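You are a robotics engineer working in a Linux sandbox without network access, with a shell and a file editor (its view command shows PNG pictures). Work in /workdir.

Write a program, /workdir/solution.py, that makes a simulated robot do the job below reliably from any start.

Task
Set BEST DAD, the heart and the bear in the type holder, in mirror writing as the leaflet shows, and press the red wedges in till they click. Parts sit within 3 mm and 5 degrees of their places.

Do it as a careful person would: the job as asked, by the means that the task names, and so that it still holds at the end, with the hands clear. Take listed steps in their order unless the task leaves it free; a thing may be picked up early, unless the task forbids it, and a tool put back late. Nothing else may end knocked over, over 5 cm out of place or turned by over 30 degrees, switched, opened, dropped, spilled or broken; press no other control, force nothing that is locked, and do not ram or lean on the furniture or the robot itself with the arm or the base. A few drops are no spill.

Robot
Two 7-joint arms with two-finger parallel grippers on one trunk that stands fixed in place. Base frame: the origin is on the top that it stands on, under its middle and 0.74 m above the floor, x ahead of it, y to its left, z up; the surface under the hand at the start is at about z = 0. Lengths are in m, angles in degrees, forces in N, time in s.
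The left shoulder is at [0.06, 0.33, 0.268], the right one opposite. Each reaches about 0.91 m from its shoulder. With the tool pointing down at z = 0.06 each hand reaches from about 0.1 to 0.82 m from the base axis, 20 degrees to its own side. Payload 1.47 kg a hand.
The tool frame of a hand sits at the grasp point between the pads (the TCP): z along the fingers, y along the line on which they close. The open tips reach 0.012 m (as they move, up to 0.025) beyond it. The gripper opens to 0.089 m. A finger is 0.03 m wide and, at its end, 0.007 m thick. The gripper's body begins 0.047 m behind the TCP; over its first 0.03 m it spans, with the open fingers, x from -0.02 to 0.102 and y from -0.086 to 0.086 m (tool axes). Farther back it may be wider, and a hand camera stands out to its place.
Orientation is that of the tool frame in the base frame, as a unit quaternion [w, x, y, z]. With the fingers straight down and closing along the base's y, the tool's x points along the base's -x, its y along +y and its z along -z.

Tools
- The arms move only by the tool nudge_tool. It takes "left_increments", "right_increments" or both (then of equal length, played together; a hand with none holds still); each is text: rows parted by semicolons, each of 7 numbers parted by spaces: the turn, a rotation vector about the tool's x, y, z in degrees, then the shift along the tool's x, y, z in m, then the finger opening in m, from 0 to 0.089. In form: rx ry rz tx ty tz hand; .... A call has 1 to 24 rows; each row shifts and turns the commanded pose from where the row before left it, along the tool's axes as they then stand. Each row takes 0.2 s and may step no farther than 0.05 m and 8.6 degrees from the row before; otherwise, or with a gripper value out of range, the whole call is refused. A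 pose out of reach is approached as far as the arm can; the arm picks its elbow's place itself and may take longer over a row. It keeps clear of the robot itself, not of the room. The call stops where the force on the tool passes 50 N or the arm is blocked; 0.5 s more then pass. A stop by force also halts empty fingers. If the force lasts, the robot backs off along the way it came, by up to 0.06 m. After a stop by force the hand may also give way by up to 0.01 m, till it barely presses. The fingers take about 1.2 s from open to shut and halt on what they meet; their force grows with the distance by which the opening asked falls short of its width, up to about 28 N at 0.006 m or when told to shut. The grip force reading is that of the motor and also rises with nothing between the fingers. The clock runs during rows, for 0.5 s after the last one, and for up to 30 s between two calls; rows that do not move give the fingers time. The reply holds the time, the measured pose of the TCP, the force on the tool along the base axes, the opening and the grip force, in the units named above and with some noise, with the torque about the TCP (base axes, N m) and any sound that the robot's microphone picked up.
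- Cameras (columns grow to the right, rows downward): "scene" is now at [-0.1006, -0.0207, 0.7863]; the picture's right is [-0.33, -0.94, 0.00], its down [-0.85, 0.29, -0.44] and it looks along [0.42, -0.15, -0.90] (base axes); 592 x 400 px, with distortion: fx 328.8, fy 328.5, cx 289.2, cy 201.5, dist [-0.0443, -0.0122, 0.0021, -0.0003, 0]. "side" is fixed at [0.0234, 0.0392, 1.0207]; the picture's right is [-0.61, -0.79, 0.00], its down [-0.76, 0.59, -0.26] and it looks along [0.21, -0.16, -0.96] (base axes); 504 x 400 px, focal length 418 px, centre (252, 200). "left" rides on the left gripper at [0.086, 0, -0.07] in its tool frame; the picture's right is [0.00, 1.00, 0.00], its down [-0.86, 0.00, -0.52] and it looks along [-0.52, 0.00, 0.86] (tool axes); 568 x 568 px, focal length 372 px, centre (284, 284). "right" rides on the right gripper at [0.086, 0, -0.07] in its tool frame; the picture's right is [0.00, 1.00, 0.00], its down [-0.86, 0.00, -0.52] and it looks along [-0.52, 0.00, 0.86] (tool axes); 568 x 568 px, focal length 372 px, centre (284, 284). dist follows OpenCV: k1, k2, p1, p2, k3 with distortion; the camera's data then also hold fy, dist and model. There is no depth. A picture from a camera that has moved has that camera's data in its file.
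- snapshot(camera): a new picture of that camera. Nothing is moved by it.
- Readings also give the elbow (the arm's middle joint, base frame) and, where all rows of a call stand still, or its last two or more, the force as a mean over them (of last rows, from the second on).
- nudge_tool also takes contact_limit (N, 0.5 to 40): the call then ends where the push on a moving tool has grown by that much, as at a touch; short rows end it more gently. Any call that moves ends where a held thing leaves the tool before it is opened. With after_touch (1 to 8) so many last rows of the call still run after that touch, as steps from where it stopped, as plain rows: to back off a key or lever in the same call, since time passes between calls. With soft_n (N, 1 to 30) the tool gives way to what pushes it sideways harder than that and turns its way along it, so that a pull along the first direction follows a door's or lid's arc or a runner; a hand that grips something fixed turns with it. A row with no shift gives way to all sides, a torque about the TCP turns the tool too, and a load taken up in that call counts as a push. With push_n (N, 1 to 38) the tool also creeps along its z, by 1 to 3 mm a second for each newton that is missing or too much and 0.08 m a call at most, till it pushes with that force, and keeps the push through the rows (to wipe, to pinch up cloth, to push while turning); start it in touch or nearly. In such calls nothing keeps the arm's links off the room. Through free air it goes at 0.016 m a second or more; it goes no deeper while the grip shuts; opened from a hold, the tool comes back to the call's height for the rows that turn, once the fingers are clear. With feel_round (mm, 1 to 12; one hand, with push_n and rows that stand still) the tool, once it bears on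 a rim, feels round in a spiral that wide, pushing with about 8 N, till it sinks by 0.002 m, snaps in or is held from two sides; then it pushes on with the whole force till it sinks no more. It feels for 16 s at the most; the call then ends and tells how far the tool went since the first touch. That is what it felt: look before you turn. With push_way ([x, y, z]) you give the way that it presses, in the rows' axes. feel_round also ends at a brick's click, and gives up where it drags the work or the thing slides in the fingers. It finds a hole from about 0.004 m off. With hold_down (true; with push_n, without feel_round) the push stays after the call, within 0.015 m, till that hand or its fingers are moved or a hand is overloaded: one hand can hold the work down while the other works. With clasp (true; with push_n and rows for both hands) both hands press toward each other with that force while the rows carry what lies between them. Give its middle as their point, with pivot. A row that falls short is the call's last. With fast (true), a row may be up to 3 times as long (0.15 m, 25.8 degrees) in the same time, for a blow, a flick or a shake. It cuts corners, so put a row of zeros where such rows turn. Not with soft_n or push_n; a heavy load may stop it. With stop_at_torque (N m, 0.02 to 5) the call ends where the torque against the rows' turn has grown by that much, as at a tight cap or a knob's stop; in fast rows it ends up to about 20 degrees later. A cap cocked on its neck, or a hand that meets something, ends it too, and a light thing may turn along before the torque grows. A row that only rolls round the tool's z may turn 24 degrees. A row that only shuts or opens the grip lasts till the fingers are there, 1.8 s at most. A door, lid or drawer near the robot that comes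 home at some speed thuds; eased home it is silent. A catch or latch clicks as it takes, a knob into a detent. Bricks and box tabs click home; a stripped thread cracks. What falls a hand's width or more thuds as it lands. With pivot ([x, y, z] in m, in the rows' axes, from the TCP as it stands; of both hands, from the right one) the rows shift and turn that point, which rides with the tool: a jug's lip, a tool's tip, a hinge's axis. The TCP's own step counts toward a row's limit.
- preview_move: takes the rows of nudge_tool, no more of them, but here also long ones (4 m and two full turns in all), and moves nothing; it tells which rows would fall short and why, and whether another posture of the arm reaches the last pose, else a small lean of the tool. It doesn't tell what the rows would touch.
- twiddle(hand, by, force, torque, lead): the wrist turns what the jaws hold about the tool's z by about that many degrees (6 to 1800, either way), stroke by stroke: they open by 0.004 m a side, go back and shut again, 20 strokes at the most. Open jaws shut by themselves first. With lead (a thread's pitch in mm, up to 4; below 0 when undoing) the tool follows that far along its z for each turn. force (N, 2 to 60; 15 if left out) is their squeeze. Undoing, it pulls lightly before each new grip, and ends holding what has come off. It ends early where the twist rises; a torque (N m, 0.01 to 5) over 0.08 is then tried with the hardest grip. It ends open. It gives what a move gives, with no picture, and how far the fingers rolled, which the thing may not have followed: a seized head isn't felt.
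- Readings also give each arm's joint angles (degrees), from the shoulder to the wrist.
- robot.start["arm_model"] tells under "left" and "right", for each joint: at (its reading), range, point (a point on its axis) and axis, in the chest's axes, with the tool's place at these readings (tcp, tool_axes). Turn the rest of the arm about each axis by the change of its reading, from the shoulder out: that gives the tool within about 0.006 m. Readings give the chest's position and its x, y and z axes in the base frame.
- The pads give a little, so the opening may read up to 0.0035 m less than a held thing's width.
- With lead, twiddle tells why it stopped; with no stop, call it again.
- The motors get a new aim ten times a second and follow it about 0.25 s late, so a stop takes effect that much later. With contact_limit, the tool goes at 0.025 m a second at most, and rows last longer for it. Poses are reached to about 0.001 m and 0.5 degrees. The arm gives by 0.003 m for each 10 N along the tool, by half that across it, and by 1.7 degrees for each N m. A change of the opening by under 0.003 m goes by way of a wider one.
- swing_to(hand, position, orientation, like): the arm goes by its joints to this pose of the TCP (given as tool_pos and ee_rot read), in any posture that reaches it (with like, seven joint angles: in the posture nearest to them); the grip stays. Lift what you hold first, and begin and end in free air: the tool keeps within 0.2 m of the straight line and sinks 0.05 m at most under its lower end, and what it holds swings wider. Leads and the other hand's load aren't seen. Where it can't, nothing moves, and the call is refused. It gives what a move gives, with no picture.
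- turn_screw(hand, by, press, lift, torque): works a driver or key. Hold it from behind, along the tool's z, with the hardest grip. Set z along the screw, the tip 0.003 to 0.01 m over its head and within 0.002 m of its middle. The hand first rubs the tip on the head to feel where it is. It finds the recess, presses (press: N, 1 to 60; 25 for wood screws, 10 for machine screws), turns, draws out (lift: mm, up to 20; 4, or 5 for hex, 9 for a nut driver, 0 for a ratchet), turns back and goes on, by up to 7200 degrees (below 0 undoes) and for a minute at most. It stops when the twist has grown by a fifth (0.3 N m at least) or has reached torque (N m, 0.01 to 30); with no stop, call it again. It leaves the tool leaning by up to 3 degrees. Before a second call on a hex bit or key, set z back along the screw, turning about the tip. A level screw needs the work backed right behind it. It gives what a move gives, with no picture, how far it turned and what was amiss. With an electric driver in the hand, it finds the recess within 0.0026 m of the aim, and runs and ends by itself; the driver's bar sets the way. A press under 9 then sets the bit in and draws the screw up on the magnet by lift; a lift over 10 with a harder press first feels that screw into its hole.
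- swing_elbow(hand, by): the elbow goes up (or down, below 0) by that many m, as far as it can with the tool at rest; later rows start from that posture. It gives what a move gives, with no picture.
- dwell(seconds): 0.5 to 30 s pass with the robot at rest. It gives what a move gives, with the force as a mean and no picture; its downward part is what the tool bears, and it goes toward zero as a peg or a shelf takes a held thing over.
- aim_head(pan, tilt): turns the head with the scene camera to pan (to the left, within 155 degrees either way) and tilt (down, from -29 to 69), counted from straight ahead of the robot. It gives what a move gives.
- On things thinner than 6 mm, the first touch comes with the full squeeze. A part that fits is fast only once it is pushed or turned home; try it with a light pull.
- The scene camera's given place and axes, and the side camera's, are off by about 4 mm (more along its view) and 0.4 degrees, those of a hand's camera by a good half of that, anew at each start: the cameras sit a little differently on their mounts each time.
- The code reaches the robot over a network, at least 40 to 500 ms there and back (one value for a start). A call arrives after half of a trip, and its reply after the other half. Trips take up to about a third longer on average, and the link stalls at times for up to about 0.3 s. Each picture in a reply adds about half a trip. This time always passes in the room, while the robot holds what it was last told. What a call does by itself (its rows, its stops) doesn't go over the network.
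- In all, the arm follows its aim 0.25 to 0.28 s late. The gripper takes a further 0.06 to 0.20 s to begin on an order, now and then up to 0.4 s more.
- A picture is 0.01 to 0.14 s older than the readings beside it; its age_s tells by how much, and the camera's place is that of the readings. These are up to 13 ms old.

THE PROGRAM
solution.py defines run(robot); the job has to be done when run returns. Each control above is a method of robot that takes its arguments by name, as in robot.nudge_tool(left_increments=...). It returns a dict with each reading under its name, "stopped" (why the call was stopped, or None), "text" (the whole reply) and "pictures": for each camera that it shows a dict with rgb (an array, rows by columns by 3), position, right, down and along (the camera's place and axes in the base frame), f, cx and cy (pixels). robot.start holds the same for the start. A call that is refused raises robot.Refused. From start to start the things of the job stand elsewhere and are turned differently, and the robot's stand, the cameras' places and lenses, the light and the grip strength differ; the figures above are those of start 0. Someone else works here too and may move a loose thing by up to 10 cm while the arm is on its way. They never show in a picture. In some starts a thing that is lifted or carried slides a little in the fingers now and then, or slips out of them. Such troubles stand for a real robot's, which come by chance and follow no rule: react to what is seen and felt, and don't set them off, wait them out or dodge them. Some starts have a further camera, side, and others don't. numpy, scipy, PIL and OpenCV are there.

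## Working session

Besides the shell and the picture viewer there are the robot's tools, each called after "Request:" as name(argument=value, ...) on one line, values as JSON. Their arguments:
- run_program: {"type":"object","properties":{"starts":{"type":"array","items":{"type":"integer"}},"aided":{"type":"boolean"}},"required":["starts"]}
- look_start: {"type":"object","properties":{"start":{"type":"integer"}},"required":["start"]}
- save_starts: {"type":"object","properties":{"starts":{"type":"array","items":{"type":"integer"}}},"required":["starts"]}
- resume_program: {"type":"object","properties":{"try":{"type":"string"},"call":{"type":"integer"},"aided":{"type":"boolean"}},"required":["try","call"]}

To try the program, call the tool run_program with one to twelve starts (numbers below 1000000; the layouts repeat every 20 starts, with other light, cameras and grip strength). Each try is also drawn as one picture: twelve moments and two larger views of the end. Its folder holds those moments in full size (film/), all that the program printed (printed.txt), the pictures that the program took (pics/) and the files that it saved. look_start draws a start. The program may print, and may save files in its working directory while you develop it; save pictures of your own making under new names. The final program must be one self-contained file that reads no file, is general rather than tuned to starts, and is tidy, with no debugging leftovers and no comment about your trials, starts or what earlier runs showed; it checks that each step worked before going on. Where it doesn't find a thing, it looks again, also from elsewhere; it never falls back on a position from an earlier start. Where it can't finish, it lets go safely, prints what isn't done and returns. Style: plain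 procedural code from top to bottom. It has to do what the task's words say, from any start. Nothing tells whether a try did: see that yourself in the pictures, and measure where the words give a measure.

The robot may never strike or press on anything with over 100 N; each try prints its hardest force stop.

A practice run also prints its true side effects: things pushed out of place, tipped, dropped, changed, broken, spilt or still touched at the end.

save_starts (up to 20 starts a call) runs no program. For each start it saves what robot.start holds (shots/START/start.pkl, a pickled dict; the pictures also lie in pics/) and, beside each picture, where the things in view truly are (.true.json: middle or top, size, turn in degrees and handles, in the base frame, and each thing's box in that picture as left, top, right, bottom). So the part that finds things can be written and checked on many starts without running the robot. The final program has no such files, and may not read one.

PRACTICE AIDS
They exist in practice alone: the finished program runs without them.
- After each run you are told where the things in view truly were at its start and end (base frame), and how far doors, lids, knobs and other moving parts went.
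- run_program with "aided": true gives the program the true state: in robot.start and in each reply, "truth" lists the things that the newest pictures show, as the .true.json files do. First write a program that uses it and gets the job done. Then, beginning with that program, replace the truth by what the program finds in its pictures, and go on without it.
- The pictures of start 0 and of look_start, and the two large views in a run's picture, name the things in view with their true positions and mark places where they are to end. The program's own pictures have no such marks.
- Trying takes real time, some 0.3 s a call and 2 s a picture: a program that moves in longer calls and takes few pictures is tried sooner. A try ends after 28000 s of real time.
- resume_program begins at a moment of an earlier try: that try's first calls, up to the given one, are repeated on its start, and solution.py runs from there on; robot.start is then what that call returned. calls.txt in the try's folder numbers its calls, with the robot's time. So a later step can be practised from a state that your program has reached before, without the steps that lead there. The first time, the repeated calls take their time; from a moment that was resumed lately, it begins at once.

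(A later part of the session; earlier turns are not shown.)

```bash
cd /workdir && cat src/a_motion.py src/b_models.py
```

```text
from functools import lru_cache
from itertools import chain, dropwhile, islice, product

import cv2
import numpy as np
from numpy.lib.stride_tricks import sliding_window_view
from scipy.spatial.transform import Rotation

SIDES = {"left": 1, "right": -1}
SHOULDER = np.array([0.06, 0.33])
FINGERS_DOWN = np.diag([-1.0, 1.0, -1.0])
WIDE_OPEN = 0.089
FINGER_HALF_WIDTH = 0.015
BOARD_SIZE = np.array([0.49, 0.21, 0.009])
HOLDER_SIZE = np.array([0.186, 0.084, 0.0157])
HOLDER_TOP = BOARD_SIZE[2] + HOLDER_SIZE[2]
SLOT_DEPTH = 0.011
LEAFLET_SIZE = np.array([0.42, 0.193, 0.265])
LEAFLET_LEAN = np.radians(27)


# ---------------------------------------------------------------- poses

def turn(axis, degrees):
    return Rotation.from_euler(axis, degrees, degrees=True).as_matrix()


def make_pose(place, axes=np.eye(3)):
    pose = np.eye(4)
    pose[:3, :3], pose[:3, 3] = axes, place
    return pose


def inverse(pose):
    return make_pose(-pose[:3, 3] @ pose[:3, :3], pose[:3, :3].T)


def transform(pose, points):
    return np.asarray(points) @ pose[:3, :3].T + pose[:3, 3]


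def nudged(pose, step):
    """The pose after a shift (m) and a turn (rad) along its own axes."""
    return pose @ make_pose(step[:3], Rotation.from_rotvec(step[3:]).as_matrix())


def shifted(pose, shift):
    return make_pose(pose[:3, 3] + shift, pose[:3, :3])


def difference(first, second):
    """Distance (m) and angle (degrees) between two poses."""
    cosine = (np.trace(first[:3, :3].T @ second[:3, :3]) - 1) / 2
    return np.linalg.norm(first[:3, 3] - second[:3, 3]), np.degrees(np.arccos(np.clip(cosine, -1, 1)))


def heading(pose):
    return np.degrees(np.arctan2(pose[1, 0], pose[0, 0]))


def levelled(pose, height):
    return make_pose([*pose[:2, 3], height], turn("z", heading(pose)))


def tool_pose(place, yaw, pitch=0.0, roll=0.0):
    return make_pose(place, turn("z", yaw) @ FINGERS_DOWN @ turn("y", pitch) @ turn("x", roll))


def tool_angles(pose):
    yaw, pitch, roll = Rotation.from_matrix(pose[:3, :3] @ FINGERS_DOWN).as_euler("ZYX", degrees=True)
    return np.array([yaw, pitch, -roll])


def wrapped(degrees):
    return (degrees + 180) % 360 - 180


# ---------------------------------------------------------------- the hand and what is in its way

def tip_reach(width):
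    """How far the finger tips stand beyond the TCP at this opening."""
    return np.interp(width, [0, 0.015, 0.022, 0.03, 0.04, 0.06, 0.075, 0.089],
                     [0.0245, 0.0253, 0.0253, 0.025, 0.0241, 0.0211, 0.0175, 0.0122])


def finger_boxes(width):
    """Plate, back, knuckle and link of each finger as (low corner, high corner) in the tool frame."""
    tip, inner = tip_reach(width), width / 2
    shapes = [(FINGER_HALF_WIDTH, inner, inner + 0.007, tip - 0.039, tip),
              (0.010, inner + 0.007, inner + 0.012, tip - 0.039, tip - 0.006),
              (0.013, inner + 0.002, inner + 0.021, tip - 0.058, tip - 0.036),
              (0.013, inner + 0.002, 0.058 + 0.32 * width, -0.075, tip - 0.055)]
    return [(np.array([-x, min(s * y0, s * y1), z0]), np.array([x, max(s * y0, s * y1), z1]))
            for x, y0, y1, z0, z1 in shapes for s in (-1, 1)]


def box_points(low, high, spacing):
    """Points on the surface of a box."""
    counts = np.ceil((high - low) / spacing).astype(int) + 1
    index = np.indices(counts).reshape(3, -1).T
    outside = ((index == 0) | (index == counts - 1)).any(1)
    return low + index[outside] / (counts - 1) * (high - low)


@lru_cache(maxsize=None)
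def hand_points(width, spacing=0.0025):
    """Points all over the fingers, the gripper's body and its camera, in the tool frame."""
    fingers = [box_points(low, high, spacing if high[2] > -0.005 else 0.013) for low, high in finger_boxes(width)]
    body = [((-0.027, -0.052, -0.09), (0.027, 0.052, -0.047)), ((-0.037, -0.052, -0.16), (0.037, 0.052, -0.09)),
            ((0.068, -0.014, -0.098), (0.104, 0.014, -0.062)), ((0.037, -0.006, -0.125), (0.075, 0.006, -0.085))]
    return np.vstack(fingers + [box_points(np.array(low), np.array(high), 0.018) for low, high in body])


def box_distance(points, pose, size):
    """Least distance of the points from a box; below 0 where one lies inside."""
    beyond = np.abs(pose[:3, :3].T @ (np.atleast_2d(points) - pose[:3, 3]).T) - size[:, None] / 2
    return min(beyond.max(0).min(), 0.0) or np.sqrt((np.maximum(beyond, 0) ** 2).sum(0).min())


def room_clearance(job, points):
    """Least distance of the points from the arms' columns, the head's stand and the leaflet."""
    x, y, z = points[:, 0], np.abs(points[:, 1]), points[:, 2]
    column, stand = np.hypot(x - SHOULDER[0], y - SHOULDER[1]), np.hypot(x, y)
    gaps = [column - 0.054, np.maximum(column - 0.062, z - 0.015), stand - 0.024, np.maximum(stand - 0.051, z - 0.07),
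            np.maximum.reduce([x - 0.07, y - 0.028, 0.07 - z, z - 0.11])]
    if job["leaflet"] is not None:
        x, y, z = transform(inverse(job["leaflet"]), points).T
        front = z * np.sin(LEAFLET_LEAN) - y * np.cos(LEAFLET_LEAN)
        beside, above, behind = np.abs(x) - LEAFLET_SIZE[0] / 2, z - LEAFLET_SIZE[2], y - LEAFLET_SIZE[1]
        gaps.append(np.maximum.reduce([front, beside, above, behind]) - 0.005)
    return np.min(gaps)


def hand_clearance(job, pose, points):
    """The same for a hand at this pose, with its wrist, and with its camera kept off the wide shoulders."""
    x, y, z = transform(pose, CAMERA_MOUNT[:3, 3])
    camera = max(np.hypot(x - SHOULDER[0], abs(y) - SHOULDER[1]) - 0.125, 0.16 - z)
    wrist = room_clearance(job, transform(pose, [[0, 0, -0.2], [0, 0, -0.25], [0, 0, -0.3]])) - 0.046
    return min(room_clearance(job, transform(pose, points)), wrist, camera)


# ---------------------------------------------------------------- edge models

CAMERA_MOUNT = make_pose([0.086, 0, -0.07], turn("y", -31.15) @ turn("z", 90))
CHANCE = 0.25
HOLDER_OPENINGS = [
    "-1,9.5 85,9.5 85,32.5 -1,32.5",
    "-14,-32.5 85,-32.5 85,-9.5 -14,-9.5",
    "-66,-26.5 -24.9,-26.5 -24.9,26.5 -66,26.5 -66,11.5 -84.5,11.5 -84.5,-11.5 -66,-11.5"]
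WIDTHS = {"B": 18, "E": 16, "S": 15, "T": 17, "D": 19, "A": 21, "heart": 20, "bear": 40, "wedge": 18}
SIZES = {kind: np.array([width, 52 if kind == "bear" else 22, 20 if kind == "wedge" else 21.4]) / 1000
         for kind, width in WIDTHS.items()}
RELIEF = 0.0014
RESTS = [np.eye(3), turn("x", 90), turn("x", -90), turn("y", 90), turn("y", -90), turn("x", 180)]
GLYPHS = {
    "B": [
        "-5.3,-7.9 -3.5,-8.7 -2,-8.9 5.3,-8.9 7.1,-8.5 7.2,-7.9 5.6,-7 5.2,-3.4 5.4,6.1 6.3,7.6 7.2,8.1 7.2,8.9 "
        "-0.8,9.1 -3.1,8.8 -5.3,7.8 -6.2,5.1 -6,3.3 -5.1,1.2 -5.5,0.2 -6.9,-1.6 -7.4,-3.8 -6.9,-6.2",
        "1.3,1.5 -1,1.7 -2.2,3 -2.4,5.2 -1.6,6.8 0,7.4 1.4,7",
        "-1,-7.4 -2.7,-6.3 -3.7,-4.2 -3.6,-2.6 -2.3,-0.8 -0.7,-0.2 1.1,-0.3 1.5,-1.1 1.7,-3.6 1.5,-6.8 0.4,-7.4"],
    "E": [
        "-6.2,-8.9 -1,-9.1 6.3,-8.8 6.2,-8.3 4.8,-7.5 4.6,-4.8 4.8,7.1 5.2,7.6 6.4,8.1 6.3,8.7 -3.1,8.9 -5.5,8.6 "
        "-5.7,5.2 -5.3,4.5 -4.6,4.7 -4.1,6.7 -3.4,7.3 -0.2,7.4 0.9,6.9 1.2,5 1,1.3 0.6,1 -2,1 -2.7,2.5 -3.5,2.8 "
        "-3.8,-1.8 -3.6,-2.5 -2.9,-2.6 -1.9,-0.9 0.8,-0.9 1.1,-1.8 1.1,-6.9 0.7,-7.4 -3.9,-7.5 -4.9,-7 -5.5,-4.6 "
        "-6.3,-4.2 -6.6,-7.3"],
    "S": [
        "5.6,-8.3 6.2,-6.8 6.1,-4.5 5.6,-3.6 4.8,-3.9 4,-6.4 2.9,-7.2 1,-7.6 -1.6,-7.2 -2.4,-6.3 -2.8,-5.3 "
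        "-2.6,-3.8 -1.9,-3 -0.2,-1.9 3.6,-0.2 5.3,1.5 6.1,3.5 5.9,5.4 5.4,6.4 3.5,8 1.3,8.7 -2.4,8.7 -4.5,8.2 "
        "-4.7,4.7 -4.3,4.3 -3.8,4.3 -3.4,4.7 -2.6,6.8 -0.6,7.5 2.1,7 2.8,6.3 3,5.4 2.2,3.8 0.6,2.8 -2.9,1.5 "
        "-4.4,0.5 -5.4,-1 -6.1,-3.9 -5.2,-6.5 -3.7,-8 -1.4,-8.9 2.6,-9"],
    "T": [
        "3.6,-9.1 3.8,-8.8 3.6,-8.3 2.2,-7.6 1.7,-6.9 2,5.9 2.7,7.1 3.6,7.3 5.1,7.1 5.6,6.5 6,4.2 6.9,3.8 7.1,4.2 "
        "7,8.3 6.7,8.6 3.4,8.8 -6.8,8.7 -7,5.4 -6.7,4 -5.9,4.3 -5.7,6.5 -5.2,7.1 -2.5,7.4 -1.8,6.8 -1.9,-6.7 "
        "-2.3,-7.7 -4,-8.2 -4.1,-8.9 0.6,-9.3"],
    "D": [
        "-5.3,-7.4 -3,-8.6 -0.7,-9 7.7,-8.8 7.6,-8.1 6.3,-7.6 5.9,-7.1 5.8,2.7 6,7.2 6.3,7.6 7.7,8 7.7,8.7 0.9,9 "
        "-1.6,8.8 -4.3,8 -6,6.7 -6.9,5.4 -7.6,3.8 -8,1.7 -8.1,-1.4 -7.3,-4.7",
        "-0.4,-7.4 -2.3,-6.8 -3.4,-5.2 -4,-2.6 -4.1,0.7 -3.7,3.4 -2.9,5.5 -1.1,7 1,7.3 1.9,6.6 2,-5.4 1.5,-6.9"],
    "A": [
        "8.8,-9 9,-8.4 7.5,-6.8 2.1,8.6 1.4,9.1 -1.4,9.1 -7.3,-6.6 -8.6,-7.9 -8.9,-8.7 -7.2,-9 -1.7,-8.9 -1.6,-8.4 "
        "-2.5,-7.6 -2.7,-7.1 -2.4,-5.1 -1.8,-3.7 -1.2,-3.4 3.7,-3.2 4.3,-3.4 4.9,-4.1 5.6,-6.5 5.3,-7.2 4.2,-8 "
        "4.2,-8.8 4.9,-9.1",
        "3.5,-1.5 -1,-1.5 1.2,4.3"],
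    "heart": [
        "-0.4,-7.1 0.1,-7.1 1.1,-5.5 6.2,-0.9 7.8,1.3 8.1,2.8 7.9,4.8 6.9,6.2 5.4,7.3 2.6,7.2 0,5.9 -2.6,7.3 "
        "-4.6,7.4 -5.8,7 -7.3,6 -8.2,4.4 -8.4,2.7 -7.4,0.3 -2.1,-5"],
    "bear": [
        "11.2,-23.1 13.9,-20.8 14.5,-18.2 13.1,-15.6 10,-13.5 10.5,-9.5 14.6,-8 16.5,-6 16.9,-4.2 16,-2 14.4,-0.5 "
        "12.8,0.1 9.3,0.4 8.4,0.1 6.8,2 9.3,4.8 10.7,7.5 11.1,10.5 10.4,13.8 12.4,17.3 12,19.3 10.9,20.9 8.7,21.8 "
        "6.8,21.6 4.1,19.3 -0.2,19.9 -4.1,19.5 -6.7,21.7 -9.7,21.7 -11.9,19.9 -12.4,17.4 -10.5,14.3 -11,11.3 "
        "-10.8,8.2 -9.3,5.4 -6.8,2.2 -8.7,-0.2 -11.4,0.2 -14.2,-0.4 -16.6,-3.2 -16.6,-5.5 -15.7,-7.1 -14.3,-8.2 "
        "-11.2,-9.1 -10.6,-10.7 -11.9,-13.9 -14.6,-17.1 -14.8,-18.7 -14.3,-20.4 -12.4,-22.6 -10,-23.3 -8.4,-23.4 "
        "-6,-22.6 -3.3,-20.3 -0.1,-20.8 3.1,-20.4 6.8,-23.2 9.5,-23.5"],
    "wedge": [f"-7,{y - 1} 7,{y - 1} 7,{y + 1} -7,{y + 1}" for y in (-6, 0, 6)]}


def outline(text):
    return np.array([pair.split(",") for pair in text.split()], float) / 1000


def edge_rows(points, along, face, side, weight=1.0, relief=0.0, printed=False, dark_inside=False):
    values = {"along": along, "face": face, "side": side}
    flags = {"weight": weight, "relief": relief, "printed": printed, "dark_inside": dark_inside}
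    return {"points": points, **{key: np.broadcast_to(value, points.shape) for key, value in values.items()},
            **{key: np.full(len(points), value) for key, value in flags.items()}}


def joined(pieces):
    return {key: np.concatenate([piece[key] for piece in pieces]) for key in pieces[0]}


def box_edges(size, spacing):
    pieces, unit = [], np.eye(3)
    for axis in range(3):
        count = max(int(size[axis] / spacing), 2)
        line = ((np.arange(count) + 0.5) / count - 0.5)[:, None] * (size[axis] - 0.001) * unit[axis]
        for face in (unit[axis - 1], -unit[axis - 1]):
            for side in (unit[axis - 2], -unit[axis - 2]):
                pieces.append(edge_rows(line + (face + side) * size / 2, unit[axis], face, side))
    return pieces


def outline_edges(corners, plane, spacing, **flags):
    """Points along a closed outline, which runs anticlockwise round its inside, in the x-y plane of a pose."""
    closed = np.vstack([corners, corners[:1]])
    run = np.concatenate([[0], np.cumsum(np.linalg.norm(np.diff(closed, axis=0), axis=1))])
    at = np.arange(spacing / 2, run[-1], spacing)
    flat = np.stack([np.interp(at, run, closed[:, 0]), np.interp(at, run, closed[:, 1]), 0 * at], 1)
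    along = np.pad(np.diff(closed, axis=0)[np.searchsorted(run, at) - 1], ((0, 0), (0, 1)))
    along = along / np.linalg.norm(along, axis=1, keepdims=True) @ plane[:3, :3].T
    return edge_rows(transform(plane, flat), along, plane[:3, 2], np.cross(along, plane[:3, 2]), printed=True, **flags)


def holder_model():
    """The edges of the holder's top; its frame lies in the middle of that face, x to the right and y ahead."""
    rim = HOLDER_SIZE[:2] / 2 * [[-1, -1], [1, -1], [1, 1], [-1, 1]]
    return joined([outline_edges(corners, np.eye(4), 0.003) for corners in [rim] + [outline(t) for t in HOLDER_OPENINGS]])


def face_only(model):
    return {key: values[model["points"][:, 2] > 0.004] for key, values in model.items()}


def part_model(kind, spacing):
    """The edges of a block and of its raised face; its frame lies in its middle, x to the right and z up."""
    relief = RELIEF / 3 if kind == "wedge" else RELIEF
    face = make_pose([0, 0, SIZES[kind][2] / 2 + relief - 0.0002])
    stretch = 2 if kind == "bear" else 1
    model = joined(box_edges(SIZES[kind] - 0.0003, stretch * spacing) + [
        outline_edges(outline(text), face, 0.75 * stretch * spacing, relief=relief, dark_inside=kind != "wedge")
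        for text in GLYPHS[kind]])
    return {**model, "weight": model["weight"] * stretch ** 0.5}


HOLDER_MODEL = holder_model()
BOARD_MODEL = joined(box_edges(BOARD_SIZE, 0.01))
FINE_MODELS = {kind: part_model(kind, 0.0012) for kind in SIZES}
COARSE_MODELS = {kind: part_model(kind, 0.0025) for kind in SIZES}
PLAIN_MODELS = {kind: joined(box_edges(SIZES[kind], SIZES[kind][1] / 6)) for kind in ("E", "heart", "bear")}
SQUARE_TURNS = Rotation.create_group("O").as_matrix().round()
ANY_TURNS = Rotation.random(1200, 0).as_matrix()
```

```bash
cd /workdir && cat src/f_plan.py
```

```text
# ---------------------------------------------------------------- the places in the holder

POCKETS = [(-0.001, 0.085, 0.021, ["B", "E", "S", "T", "wedge"]),  # left end, right end, middle line and parts
           (-0.014, 0.085, -0.021, ["D", "A", "D", "heart", "wedge"]),
           (-0.066, -0.0249, 0.0, ["bear"]),
           (-0.0845, -0.065, 0.0, ["wedge"])]


def list_seats():
    """Mirror writing runs from the right end of a row to the left; the wedges come last."""
    seats = []
    for left, right, ahead, kinds in POCKETS:
        for kind in kinds:
            width, _, height = SIZES[kind]
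            right -= width + 0.0001
            seats.append({"kind": kind, "pose": make_pose([right + width / 2, ahead, height / 2 - SLOT_DEPTH]),
                          "gap": min((right - left) / 2, 0.003), "row": ahead, "used": False, "filled": False,
                          "clicked": False})
    return sorted(seats, key=lambda seat: seat["kind"] == "wedge")


def seated_parts(job):
    return [{"kind": seat["kind"], "pose": job["holder"] @ seat["pose"]} for seat in job["seats"] if seat["filled"]]


# ---------------------------------------------------------------- choosing grips

FINGER_SETBACK = 0.0025


def obstacles(job, part):
    """Boxes round everything on the table but this part."""
    parts = [other for other in job["parts"] if other is not part] + seated_parts(job)
    foot = levelled(job["holder"], BOARD_SIZE[2])
    return [(job["board"], BOARD_SIZE), (foot, HOLDER_SIZE * [1, 1, 2]), (foot, HOLDER_SIZE + [0.016, 0.016, 0.0])] + [
        (other["pose"], SIZES[other["kind"]] + [0, 0, 2 * RELIEF]) for other in parts]


def clearance(job, tool, width, part):
    """How far the hand stays from everything but the part; the leaflet and the columns count 3 mm nearer."""
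    points = transform(tool, hand_points(round(width, 3)))
    low = points[points[:, 2] < max(points[:, 2].min() + 0.001, 0.046)]
    middle = low.mean(0)
    extent = np.linalg.norm(low - middle, axis=1).max() + 0.01
    gaps = [box_distance(low, pose, size) for pose, size in obstacles(job, part)
            if np.linalg.norm(pose[:3, 3] - middle) < extent + np.linalg.norm(size) / 2]
    return min(hand_clearance(job, tool, hand_points(round(width, 3))) - 0.003, low[:, 2].min(), *gaps)


def finger_ends(half, upright, turns):
    """Where the finger tips may end on a box with these half sizes, as (aside, height, pitch, pitch after, merit).

    Without turns they come from above, also set off to one side or leaning; with turns they cut across one edge so far
    that they stay clear of the table both before and after a quarter turn.
    """
    def tip_line(pitch):
        return FINGER_HALF_WIDTH * np.cos(np.radians(pitch)), FINGER_HALF_WIDTH * abs(np.sin(np.radians(pitch)))

    def across_edge(pitch):
        return np.sign(pitch) * (0.003 + tip_line(pitch)[0] - half[0]), 0.003 + tip_line(pitch)[1] - half[2], pitch

    if turns is not None:
        return [(*across_edge(pitch), pitch - 90 * np.sign(pitch), 0.0) for pitch in turns]
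    deep = 0.013 - half[2] if upright else half[2] - 0.009
    flush = FINGER_HALF_WIDTH + FINGER_SETBACK - min(half[0], 0.012)
    straight = [(aside, height, 0, 0, deep - height - 0.1 * abs(aside)) for height in (deep, half[2] - 0.0055)
                for aside in (0, flush, -flush, flush + 0.004, -flush - 0.004)]
    leaning = [(-np.sign(pitch) * tip_line(pitch)[0], deep + tip_line(pitch)[1], pitch, pitch, merit)
               for pitch, merit in ((28, -0.006), (-28, -0.008))]
    return straight + leaning + [(*across_edge(pitch), pitch, -0.012) for pitch in (-40, 42, 58)]


def grips(job, hand, part, turning):
    """Free grips on the part, best first; if turning, such that a quarter turn brings its face up."""
    found = []
    for axes in sorted(SQUARE_TURNS, key=lambda axes: -part["pose"][2, :3] @ axes[:, 2])[:4]:
        half = SIZES[part["kind"]] @ np.abs(axes) / 2
        turns = [pitch for pitch in (60, -30) if axes[2, 0] == np.sign(pitch) or axes[2, 2] < 0] if turning else None
        for aside, height, pitch, pitch_after, merit in finger_ends(half, face_up(part), turns):
            tips = part["pose"] @ make_pose([0, 0, 0], axes) @ tool_pose([aside, 0, height], 0, pitch)
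            tool = nudged(tips, [0, 0, -tip_reach(2 * half[1]), 0, 0, 0])
            load = {"kind": part["kind"], "pose": inverse(tool) @ part["pose"], "span": 2 * half[1],
                    "least": 2 * half[1] - 0.002}
            merit -= abs(wrapped(tool_angles(tool)[0] - tool_angles(hand["aim"])[0])) * 5e-6
            if not posture_fits(hand, tool) or clearance(job, tool, load["span"], part) < 0.0015:
                continue
            for play in (0.006, 0.0035):
                width = load["span"] + 2 * play
                room = clearance(job, tool, width, part)
                if room > 0.0015:
                    found.append({"tool": tool, "width": width, "load": load, "pitch_after": pitch_after,
                                  "merit": merit + min(room, 0.005) + 0.5 * play})
                if room > 0.004:
                    break
    return sorted(found, key=lambda grip: -grip["merit"])


def loose_grips(job, hand, part):
    """Grips from straight above, best first, on a part that lies askew or deep; it may turn as the fingers shut."""
    half, found = SIZES[part["kind"]] / 2, []
    surface = transform(part["pose"], box_points(-half, half, 0.0015))
    for yaw, aside, depth in product(range(0, 360, 15), (0, 0.008, -0.008, 0.014, -0.014), np.arange(3, 20, 2) / 1000):
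        tips = nudged(tool_pose([*part["pose"][:2, 3], surface[:, 2].max() - depth], yaw), [aside, 0, 0, 0, 0, 0])
        local = transform(inverse(tips), surface)
        caught, deeper = (local[(np.abs(local[:, 0]) < FINGER_HALF_WIDTH) & (local[:, 2] < end)] for end in (-0.001, 0.002))
        if len(caught) < 10:
            continue
        low, high = caught[:, 1].min(), caught[:, 1].max()
        first, second = (caught[np.abs(caught[:, 1] - end) < 0.0015].mean(0) for end in (low, high))
        skew = np.linalg.norm((second - first)[::2]) / max(high - low, 0.001)
        if not 0.013 < high - low < 0.07 or skew > 0.6 or max(low - deeper[:, 1].min(), deeper[:, 1].max() - high) > 0.0016:
            continue
        tool, width = nudged(tips, [0, (low + high) / 2, -tip_reach(high - low), 0, 0, 0]), high - low + 0.008
        if posture_fits(hand, tool):
            room = min(clearance(job, tool, opening, part) for opening in (width, high - low, width - 0.014))
            load = {"kind": part["kind"], "pose": inverse(tool) @ part["pose"], "span": high - low, "least": 0.014}
            if room > 0.0006:
                found.append({"tool": tool, "width": width, "load": load, "pitch_after": 0,
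                              "merit": min(room, 0.003) + 0.4 * depth - 0.02 * skew - 0.1 * abs(aside)})
    yield from sorted(found, key=lambda grip: -grip["merit"])


def entry_pose(job, seat, load, depth=0.0):
    """The tool pose that holds the load in its seat, at the seat's gap from the right-hand neighbour."""
    return nudged(job["holder"] @ seat["pose"], [-seat["gap"], 0, -depth, 0, 0, 0]) @ inverse(load["pose"])


def seat_clearance(job, seat, load, part):
    tool = job["holder"] @ seat["pose"] @ inverse(load["pose"])
    return min(clearance(job, tool, width, part) for width in (load["span"], load["span"] + 0.007))


def setting_grips(job, hand, part, seat):
    """Grips with which the part can go straight into its seat, the fingers lying along the row."""
    for grip in grips(job, hand, part, False):
        for spin in (0, 180) if part["kind"] == "wedge" else (0,):
            load = {**grip["load"], "pose": grip["load"]["pose"] @ make_pose([0, 0, 0], turn("z", spin))}
            if (abs(load["pose"][1, 1]) > 0.9 and abs(grip["pitch_after"]) < 30
                    and posture_fits(hand, entry_pose(job, seat, load)) and seat_clearance(job, seat, load, part) > 0.0005):
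                yield {**grip, "load": load}


def free_spots(job, hand, part):
    """Level places in easy reach where the part would have most room round it."""
    radius = np.linalg.norm(SIZES[part["kind"]][:2]) / 2
    spots = []
    for right in np.arange(-0.33, 0.331, 0.022):
        for ahead in np.arange(-0.2, 0.11, 0.022):
            beyond = (np.abs([right, ahead]) - BOARD_SIZE[:2] / 2).max()
            spot = np.append(transform(job["board"], [right, ahead, 0])[:2], BOARD_SIZE[2] * (beyond < 0))
            room = min(room_clearance(job, spot[None]) - 0.03,
                       *(box_distance(spot, pose, size) for pose, size in obstacles(job, part)[1:]))
            if not -radius - 0.006 < beyond < radius + 0.02 and room > radius + 0.008:
                own, other = (np.linalg.norm(spot[:2] - hand["shoulder"] * [1, sign]) for sign in (1, -1))
                strain = max(abs(own - 0.42) - 0.1, 0) + max(0.33 - other, 0)
                cost = 0.05 * np.linalg.norm(spot - part["pose"][:3, 3]) + 0.7 * strain + 0.1 * abs(right)
                spots.append((cost - min(room, 0.07), spot))
    chosen = []
    for _, spot in sorted(spots, key=lambda entry: entry[0]):
        if all(np.linalg.norm(spot - other) > 0.04 for other in chosen):
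            chosen.append(spot)
    return chosen[:6]


def landings(job, hand, part, grip):
    """Tool poses that put the gripped part down flat on a free spot."""
    for spot in free_spots(job, hand, part):
        for change in sorted(range(-150, 181, 30), key=abs):
            tool = tool_pose(spot, tool_angles(grip["tool"])[0] + change, grip["pitch_after"])
            lying = tool @ grip["load"]["pose"]
            tool = shifted(tool, spot - lying[:3, 3] + [0, 0, half_height(part["kind"], lying[:3, :3])])
            if posture_fits(hand, tool) and clearance(job, tool, grip["width"], part) > 0.0025:
                yield tool


def can_carry(job, hand, grip, end):
    return any(routes(job, hand, grip["tool"], end, outer_points(grip["load"]["span"], grip["load"])))


def line_up(job, hand, grip, ends):
    """Bring the hand over the grip; gives the first of the end poses to which the arm can carry the part from there."""
    for number, end in enumerate(end for end in ends if can_carry(job, hand, grip, end)):
        if number == 0 and not fly(job, hand, grip["tool"], grip["width"]):
            break
        if find_route(job, hand, end, grip["load"]["span"], grip["load"], [grip["tool"]]) is not None:
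            return end
    return None


def would_serve(job, hand, part, pose, seat):
    """Whether the next step could be done with the part lying at this pose."""
    moved = {**part, "pose": pose}
    then = {**job, "parts": [moved if other is part else other for other in job["parts"]]}
    if not face_up(moved):
        return bool(grips(then, hand, moved, True))
    return any(can_carry(then, hand, grip, entry_pose(then, seat, grip["load"]))
               for grip in islice(setting_grips(then, hand, moved, seat), 2))


def plan_shift(job, hand, part, turning, seat=None):
    """A grip and a landing that turn the part over by a quarter, or else just bring it to a better place."""
    square = [] if askew(part) else grips(job, hand, part, turning)[:6]
    for grip in chain(square, () if turning or seat else islice(loose_grips(job, hand, part), 6)):
        useful = (tool for tool in islice(landings(job, hand, part, grip), 30)
                  if seat is None or would_serve(job, hand, part, tool @ grip["load"]["pose"], seat))
        tool = line_up(job, hand, grip, islice(useful, 6))
        if tool is not None:
            return grip, tool
    return None
```

```bash
cd /workdir && cat src/g_job.py
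```

```text
# ---------------------------------------------------------------- looking round

def survey_views(job, ahead):
    """Pictures of the whole table from both hands, high above it."""
    views = []
    for hand in sorted(job["hands"].values(), key=lambda hand: hand["parked"]):
        take_turn(job, hand)
        sign = SIDES[hand["side"]]
        for aside in sorted((0.4, 0.22, 0.04), reverse=hand["parked"]):
            if fly(job, hand, tool_pose([ahead, aside * sign, CEILING], 90 * sign, 14)):
                views.append(look(job, hand))
    return views


def viewpoint(place, yaw, pitch, distance):
    return nudged(tool_pose(place, yaw, pitch), [0, 0, -distance, 0, 0, 0])


def can_look_from(job, hand, pose):
    return posture_fits(hand, pose) and clearance(job, pose, WIDE_OPEN, None) > 0.006


def holder_views(job, hand):
    take_turn(job, hand)
    views = []
    for yaw, pitch, distance in ((80, 0, 0.1), (160, 20, 0.13), (180, -10, 0.07), (255, 0, 0.1)):
        pose = viewpoint(job["holder"][:3, 3], yaw * SIDES[hand["side"]], pitch, distance)
        if can_look_from(job, hand, pose) and fly(job, hand, pose):
            views.append(look(job, hand))
    return views


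def calibrate(job, hand):
    """Work out how the hand's camera sits on its mount from pictures of the holder taken from several sides."""
    for _ in range(3):
        views = holder_views(job, hand)
        holder, mount = fit_pose(views, HOLDER_MODEL, job["holder"], HOLDER_SLACK, mount_slack=MOUNT_SLACK, reaches=LONG_REACHES)
        if len(views) >= 3 and match_score(views, HOLDER_MODEL, holder)[1] > 0.6:
            hand["mount"], job["holder"] = mount, levelled(holder, HOLDER_TOP)
            return views
        park(job, hand)
    raise RuntimeError(f"the {hand['side']} camera doesn't show the holder clearly")


def get_bearings(job):
    for ahead in (0.29, 0.36, 0.43):
        views = survey_views(job, ahead)
        if views and find_furnishings(job, views):
            break
        job["leaflet"] = None
    else:
        raise RuntimeError("the type holder can't be found")
    close_views = [view for hand in sorted(job["hands"].values(), key=lambda hand: hand["parked"]) for view in calibrate(job, hand)]
    for view in views:
        view["camera"] = nudged(view["told"], job["hands"][view["side"]]["mount"])
    find_furnishings(job, views)
    find_parts(job, views + close_views)


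def hand_at_work(job):
    return min(job["hands"].values(), key=lambda hand: hand["parked"])


def sits_in_seat(job, views, seat):
    """Whether the views show the right part, the right way round, down in its seat."""
    kind, model = seat["kind"], face_only(FINE_MODELS[seat["kind"]])
    goal = nudged(job["holder"] @ seat["pose"], [-0.0005, 0, 0, 0, 0, 0])
    pose, _ = fit_pose(views, model, goal, [0.001, 0.001, 0.00005, 0.002, 0.002, 0.02], reaches=LONG_REACHES[4:])
    distance, angle = difference(pose, goal)
    return distance < 0.0016 and angle < 4 and match_score(views, model, pose)[1] > (0.35 if kind == "wedge" else 0.45)


def review_seats(job):
    """Look at the holder from all round. A row that isn't locked counts up to its first part that is out of place."""
    views = holder_views(job, hand_at_work(job))
    if len(views) < 2:
        raise RuntimeError("the holder can't be looked over")
    refit_holder(job, views, [], LONG_REACHES)
    locked, broken = {seat["row"] for seat in job["seats"] if seat["clicked"]}, set()
    for seat in job["seats"]:
        if seat["row"] not in locked:
            seat["filled"] = seat["used"] and seat["row"] not in broken and sits_in_seat(job, views, seat)
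        if not seat["filled"]:
            broken.add(seat["row"])
    job["reviewed"] = True
    return views


def look_again(job):
    job["surveys"] += 1
    close_views = review_seats(job)
    find_parts(job, survey_views(job, 0.29 + 0.04 * (job["surveys"] % 3)) + close_views)


def forget(job, part):
    job["parts"] = [other for other in job["parts"] if other is not part]


def is_known(job, part):
    return any(other is part for other in job["parts"])


def read_closely(job, views, place):
    reading = read_part(job, views, place, 0.009, 0.001, 24)
    if not clear(reading):
        reading = better(reading, read_part(job, views, place, 0.024, 0.002, 24))
    if not clear(reading) and len(views) > 1:
        reading = better(reading, read_askew(job, views, place))
    return reading


def inspect(job, hand, part, yaw):
    """Read the part from close by, from more sides till the reading is clear; tells whether the hand got there."""
    views, yaws, reading = [], [], None
    while len(views) < 4:
        face = part["pose"][:3, 2]

        def awkward(option):
            towards = -np.array([np.cos(np.radians(option[0])), np.sin(np.radians(option[0])), 0])
            novelty = min([90] + [abs(wrapped(option[0] - seen)) for seen in yaws])
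            return 0.2 * abs(wrapped(option[0] - yaw)) - novelty - 60 * towards @ face + option[3]

        styles = [(0 if face_up(part) else -15, 0.065, 0), (15, 0.08, 50), (-25, 0.08, 60), (35, 0.08, 100),
                  (15, 0.14, 120)]
        for option in sorted([(yaw + step, *style) for step in range(0, 360, 30) for style in styles], key=awkward):
            pose = viewpoint(part["pose"][:3, 3], *option[:3])
            if can_look_from(job, hand, pose) and fly(job, hand, pose):
                break
        else:
            break
        yaw = option[0]
        yaws.append(yaw)
        others = [other for other in job["parts"] if other is not part and clear(other)] + seated_parts(job)
        views.append(without(look(job, hand), others))
        reading = read_closely(job, views, part["pose"][:3, 3])
        if clear(reading):
            part.update(reading)
            if reading["lead"] > 12 and (face_up(reading) or len(views) > 1):
                break
        elif len(views) > 2 and (reading is None or reading["share"] < 0.4):
            break
    if views and (reading is None or reading["share"] < 0.4):
        forget(job, part)
    elif views:
        part.update(reading, inspected=True)
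    return bool(views)


# ---------------------------------------------------------------- handling a part

def holding(job, hand):
    return job["reply"][hand["side"] + "_width"] > hand["width"] + 0.003


def let_go(job, hand, width):
    set_opening(job, hand, width)
    hand["load"] = None
    lift(job, hand)


def approach(job, hand, pose, gap, tolerance):
    """From above the pose, come down to that far over it and line up there."""
    return (move(job, hand, [shifted(pose, [0, 0, gap])], pace=0.005, rest=2, contact_limit=5)
            and settle(job, hand, tolerance))


def pick(job, hand, part, grip):
    """From over the grip, go down, squeeze with full force and lift."""
    if not settle(job, hand, 0.0007):
        return False
    set_opening(job, hand, grip["width"])
    if not approach(job, hand, grip["tool"], 0.0, 0.0008):
        lift(job, hand)
        return False
    hand["load"] = {**grip["load"], "pose": in_hand(job, hand, grip["tool"] @ grip["load"]["pose"])}
    set_opening(job, hand, grip["load"]["least"] - 0.007)
    if not holding(job, hand) or job["reply"][hand["side"] + "_width"] > grip["load"]["span"] + 0.0035:
        let_go(job, hand, grip["width"])
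        return False
    forget(job, part)
    if lift(job, hand) and holding(job, hand):
        return True
    empty_hand(job, hand)
    return False


def in_hand(job, hand, pose):
    """How a part at this pose comes to sit in the fingers, which draw it to their middle."""
    held = inverse(make_pose(measured_pose(job, hand)[:3, 3], hand["aim"][:3, :3])) @ pose
    return shifted(held, [0, -held[1, 3], 0])


def put_down(job, hand, tool):
    """Carry the load to above the tool pose, lower it till it touches and let go; gives the part as it then lies."""
    load = hand["load"]
    if not (travel(job, hand, tool, hand["width"]) and settle(job, hand, 0.001) and holding(job, hand)):
        return None
    if approach(job, hand, tool, 0.005, 0.002):
        move(job, hand, [shifted(tool, [0, 0, -0.006])], pace=0.0015, contact_limit=4)
    part = {"kind": load["kind"], "pose": hand["aim"] @ load["pose"], "share": 0.0, "lead": 0.0, "inspected": False}
    let_go(job, hand, load["span"] + 0.01)
    job["parts"].append(part)
    return part


def empty_hand(job, hand):
    """Put whatever the hand still holds down on a free spot; tells whether it is known where the load went."""
    load = hand["load"]
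    if holding(job, hand):
        lift(job, hand)
    part = {"kind": load["kind"], "pose": hand["aim"] @ load["pose"]}
    grip = {"tool": hand["aim"], "load": load, "width": load["span"] + 0.01, "pitch_after": tool_angles(hand["aim"])[1]}
    for tool in landings(job, hand, part, grip):
        if not holding(job, hand):
            break
        if put_down(job, hand, tool):
            return True
    if holding(job, hand):
        move(job, hand, [shifted(hand["aim"], [0, 0, -TRAVEL_HEIGHT - 0.005])], pace=0.002, contact_limit=3)
    set_opening(job, hand, load["span"] + 0.01)
    hand["load"] = None
    move(job, hand, [shifted(hand["aim"], [0, 0, 0.05])], pace=0.02)
    return False


def refit_holder(job, views, parts, reaches=LONG_REACHES[3:]):
    """The holder has a little play on the board: find it anew in close views, round the given parts."""
    views = [without(view, seated_parts(job) + parts) for view in views]
    slack = [0.002, 0.002, 0.0001, 0.0005, 0.0005, 0.015]
    holder, _ = fit_pose(views, HOLDER_MODEL, job["holder"], slack, reaches=reaches)
    found = match_score(views, HOLDER_MODEL, holder)[1] > 0.5
    if found:
        job["holder"] = levelled(holder, HOLDER_TOP)
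    return found


def slid_pose(view, kind, expected):
    """Where the view shows a held part, supposing that it may have slid and swung between the fingers."""
    axes = view["tool"][:3, :3]
    guesses = np.array([make_pose(expected[:3, 3] + [0, 0, drop], axes @ turn("y", swing) @ axes.T @ expected[:3, :3])
                        for drop in np.arange(-0.008, 0.0041, 0.002) for swing in range(-30, 31, 5)])
    (scores, poses), = slide_models([view], [(COARSE_MODELS[kind], guesses)], expected[:3, 3], 0.008, 0.001)
    fits = [fit_pose([view], FINE_MODELS[kind], pose, [0.002, 0.001, 0.002, 0.01, 0.06, 0.01], axes)[0]
            for pose in [expected, *poses[np.argsort(-scores)[:5]]]]
    return max(fits, key=lambda pose: match_score([view], FINE_MODELS[kind], pose)[0])


def measure_hold(job, hand):
    """Find from one picture how the part sits in the fingers and where the holder is; False if the part has slid."""
    view, load = look(job, hand), hand["load"]
    model, expected = FINE_MODELS[load["kind"]], view["tool"] @ load["pose"]
    firm, _ = fit_pose([view], model, expected, [0.001, 0.0005, 0.00003, 0.001, 0.001, 0.005], expected[:3, :3])
    slid = slid_pose(view, load["kind"], expected)
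    (firm_score, firm_share), (slid_score, slid_share) = (match_score([view], model, pose) for pose in (firm, slid))
    distance, angle = difference(firm, slid)
    unmoved = (firm_share > 0.38 and difference(firm, expected)[0] < 0.0018
               and (distance < 0.006 and angle < 4 or firm_score > 0.85 * slid_score))
    if unmoved or slid_share > 0.42:
        hand["load"] = {**load, "pose": inverse(view["tool"]) @ (firm if unmoved else slid)}
    return unmoved and refit_holder(job, [view], [{"kind": load["kind"], "pose": firm}])


def height_in_seat(job, hand, seat):
    return (measured_pose(job, hand) @ hand["load"]["pose"])[2, 3] - (job["holder"] @ seat["pose"])[2, 3]


def lower_into_seat(job, hand, seat):
    """Bring the load down to the floor of its slot; where it meets the rim, measure again, and at last feel for the slot."""
    clicks = job["clicks"]
    for attempt in range(4):
        if not (travel(job, hand, entry_pose(job, seat, hand["load"]), hand["width"]) and holding(job, hand)):
            return False
        if not measure_hold(job, hand) or seat_clearance(job, seat, hand["load"], None) < -0.0005:
            return False
        entry = entry_pose(job, seat, hand["load"])
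        move(job, hand, [raised(job, entry, outer_points(hand["width"], hand["load"]))], rest=2)
        if settle(job, hand, 0.0006) and approach(job, hand, entry, SLOT_DEPTH + 0.002, 0.0004):
            move(job, hand, [shifted(entry, [0, 0, -0.003])], pace=0.0015, contact_limit=5)
        if attempt >= 2 and 0.005 < height_in_seat(job, hand, seat) < SLOT_DEPTH + 0.003 and holding(job, hand):
            move(job, hand, [], rest=3, push_n=8, feel_round=2)
        if not holding(job, hand):
            return False
        if height_in_seat(job, hand, seat) < 0.005 or job["clicks"] > clicks:
            return True
        lift(job, hand)
    return False


def press_wedge(job, hand, seat):
    """Press on the wedge with the shut finger tips, turned across the row, till it clicks."""
    clicks = job["clicks"]
    top = transform(job["holder"] @ seat["pose"], [-0.002, 0, SIZES["wedge"][2] / 2])
    for yaw in (90, -90):
        tool = viewpoint(top, heading(job["holder"]) + yaw, 0, tip_reach(0.0))
        if job["clicks"] == clicks and posture_fits(hand, tool) and fly(job, hand, tool, 0.0):
            set_opening(job, hand, 0.0)
            move(job, hand, [shifted(tool, [0, 0, -0.003])], pace=0.002, contact_limit=4)
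            move(job, hand, [], rest=10, push_n=25)
            lift(job, hand)
    return job["clicks"] > clicks


def check_seat(job, hand, seat):
    """Whether a look from above, or else from the other side, shows the part in its seat."""
    yaw = tool_angles(hand["aim"])[0]
    for side in (yaw, 180, yaw + 180):
        pose = viewpoint((job["holder"] @ seat["pose"])[:3, 3], side, 15, 0.08)
        if can_look_from(job, hand, pose) and fly(job, hand, pose):
            view = look(job, hand)
            refit_holder(job, [view], [])
            if sits_in_seat(job, [view], seat):
                return True
    return False


def set_in(job, hand, seat):
    """Set the held part into its seat and push it up against its neighbour; tells whether all went as foreseen."""
    clicks = job["clicks"]
    if not lower_into_seat(job, hand, seat):
        return empty_hand(job, hand)
    if seat["kind"] != "wedge":
        move(job, hand, [shifted(hand["aim"], [0, 0, 0.001])], pace=0.002)
        push = job["holder"][:3, 0] * (seat["gap"] + 0.0012)
        move(job, hand, [shifted(hand["aim"], push)], pace=0.001, contact_limit=8)
        job["reviewed"] = False
    let_go(job, hand, hand["load"]["span"] + 0.007)
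    seat["used"] = seat["filled"] = True
    if seat["kind"] == "wedge":
        seat["clicked"] = job["clicks"] > clicks or press_wedge(job, hand, seat)
    return seat["clicked"] or check_seat(job, hand, seat)


# ---------------------------------------------------------------- the job

MOST_EFFORT = 45  # steps without a further seat filled; a look round counts as two


def likeliest_part(job, kind):
    """The loose part most likely to be of this kind: one that is read as such, else one that can't be read yet."""
    def doubt(part):
        return (part["kind"] != kind) * (3 if not face_up(part) else 4 + part["lead"] / 100) + (not face_up(part)) - part["share"]

    options = [part for part in job["parts"] if (part["kind"] == "wedge") == (kind == "wedge")
               and (part["kind"] == kind or not face_up(part) or not part["inspected"] and part["lead"] < 25)]
    return min(options, key=doubt, default=None)


def hands_for(job, part):
    """The hands in the order of how well the part lies for them; the one at work is kept if it will do."""
    def cost(hand):
        return abs(np.linalg.norm(part["pose"][:2, 3] - hand["shoulder"]) - 0.42) + 0.06 * hand["parked"]

    return sorted(job["hands"].values(), key=cost)


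def shift_part(job, hand, part, plan):
    grip, tool = plan
    return pick(job, hand, part, grip) and (put_down(job, hand, tool) is not None or empty_hand(job, hand))


def clear_away(job, hand, part):
    """Look at the part and take it to a free spot; gives None if this hand can't do that."""
    take_turn(job, hand)
    if not inspect(job, hand, part, tool_angles(hand["aim"])[0]):
        return None
    if not is_known(job, part):
        return True
    in_holder = is_stray(job, part)
    plan = plan_shift(job, hand, part, False)
    return shift_part(job, hand, part, plan) and not in_holder if plan else None


def advance(job, hand, part, seat):
    """Take the part one step on: into its seat, onto its foot or to a better place.

    Gives True if that went as foreseen, False if things have to be looked over, and None if this hand can't do it.
    """
    take_turn(job, hand)
    guess = next(setting_grips(job, hand, part, seat), None) if face_up(part) and part["kind"] == seat["kind"] else None
    if not inspect(job, hand, part, tool_angles(guess["tool"] if guess else hand["aim"])[0]):
        return None
    if not is_known(job, part):
        return False
    if face_up(part) and part["kind"] != seat["kind"] or (part["kind"] == "wedge") != (seat["kind"] == "wedge"):
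        return True
    if face_up(part):
        for grip in islice(setting_grips(job, hand, part, seat), 8):
            if line_up(job, hand, grip, [entry_pose(job, seat, grip["load"])]) is not None:
                return pick(job, hand, part, grip) and set_in(job, hand, seat)
    central = abs(transform(inverse(job["board"]), part["pose"][:3, 3])[0]) < 0.3
    plan = (not face_up(part) and central and plan_shift(job, hand, part, True)
            or plan_shift(job, hand, part, False, None if askew(part) else seat))
    return shift_part(job, hand, part, plan) if plan else None


def with_either_hand(job, part, action, *arguments):
    results = (action(job, hand, part, *arguments) for hand in hands_for(job, part) if is_known(job, part))
    return next((result for result in results if result is not None), None)


def is_stray(job, part):
    """Whether a loose part lies on the holder or against it."""
    half = SIZES[part["kind"]] / 2
    return near_holder(job, transform(part["pose"], box_points(-half, half, 0.012)), 0.007)


def next_step(job, seat):
    """Clear the holder of strays, from the top and the left; then get on with the seat's part, or make room round it."""
    strays = [part for part in job["parts"] if is_stray(job, part)]
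    strays.sort(key=lambda part: transform(inverse(job["holder"]), part["pose"][:3, 3]) @ [0.05, 0, -1])
    part = strays[0] if strays else likeliest_part(job, seat["kind"])
    if part is None:
        return False
    result = with_either_hand(job, part, clear_away) if strays else with_either_hand(job, part, advance, seat)
    for other in sorted(job["parts"], key=lambda other: difference(other["pose"], part["pose"])[0]):
        if result is None and other is not part and difference(other["pose"], part["pose"])[0] < 0.08:
            result = with_either_hand(job, other, clear_away)
    return bool(result)


def fill_seats(job):
    """Fill seat after seat; look everything over after each mishap, and the rows once more before they are locked."""
    most_filled = effort = 0
    while seat := next((seat for seat in job["seats"] if not seat["filled"]), None):
        filled = len(seated_parts(job))
        most_filled, effort = max(filled, most_filled), effort + 1 if filled <= most_filled else 0
        if effort > MOST_EFFORT:
            raise RuntimeError(f"the {seat['kind']} couldn't be set")
        if seat["kind"] == "wedge" and not job["reviewed"]:
            review_seats(job)
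            went_well = len(seated_parts(job)) == filled
        else:
            went_well = next_step(job, seat)
        if not went_well:
            effort += 2
            look_again(job)


def run(robot):
    job = {"robot": robot, "reply": robot.start, "clicks": 0, "surveys": 0, "reviewed": False, "leaflet": None,
           "parts": [], "seats": list_seats(), "hands": {}}
    for side, sign in SIDES.items():
        hand = {"side": side, "shoulder": SHOULDER * [1, sign], "mount": np.zeros(6), "width": WIDE_OPEN,
                "load": None, "parked": False}
        job["hands"][side] = {**hand, "aim": measured_pose(job, hand)}
    try:
        for hand in job["hands"].values():
            unwind(job, hand, 90 * SIDES[hand["side"]])
        get_bearings(job)
        fill_seats(job)
    except (RuntimeError, robot.Refused) as trouble:
        print("Stopped:", trouble)
    try:
        for hand in job["hands"].values():
            if hand["load"]:
                empty_hand(job, hand)
            park(job, hand)
    except (RuntimeError, robot.Refused) as trouble:
        print("The hands aren't parked:", trouble)
    undone = [seat["kind"] + (" not clicked" if seat["filled"] else " not set") for seat in job["seats"]
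              if not seat["filled"] or seat["kind"] == "wedge" and not seat["clicked"]]
    print("Not done: " + ", ".join(undone) if undone else "All parts are set and the three wedges have clicked.")
```

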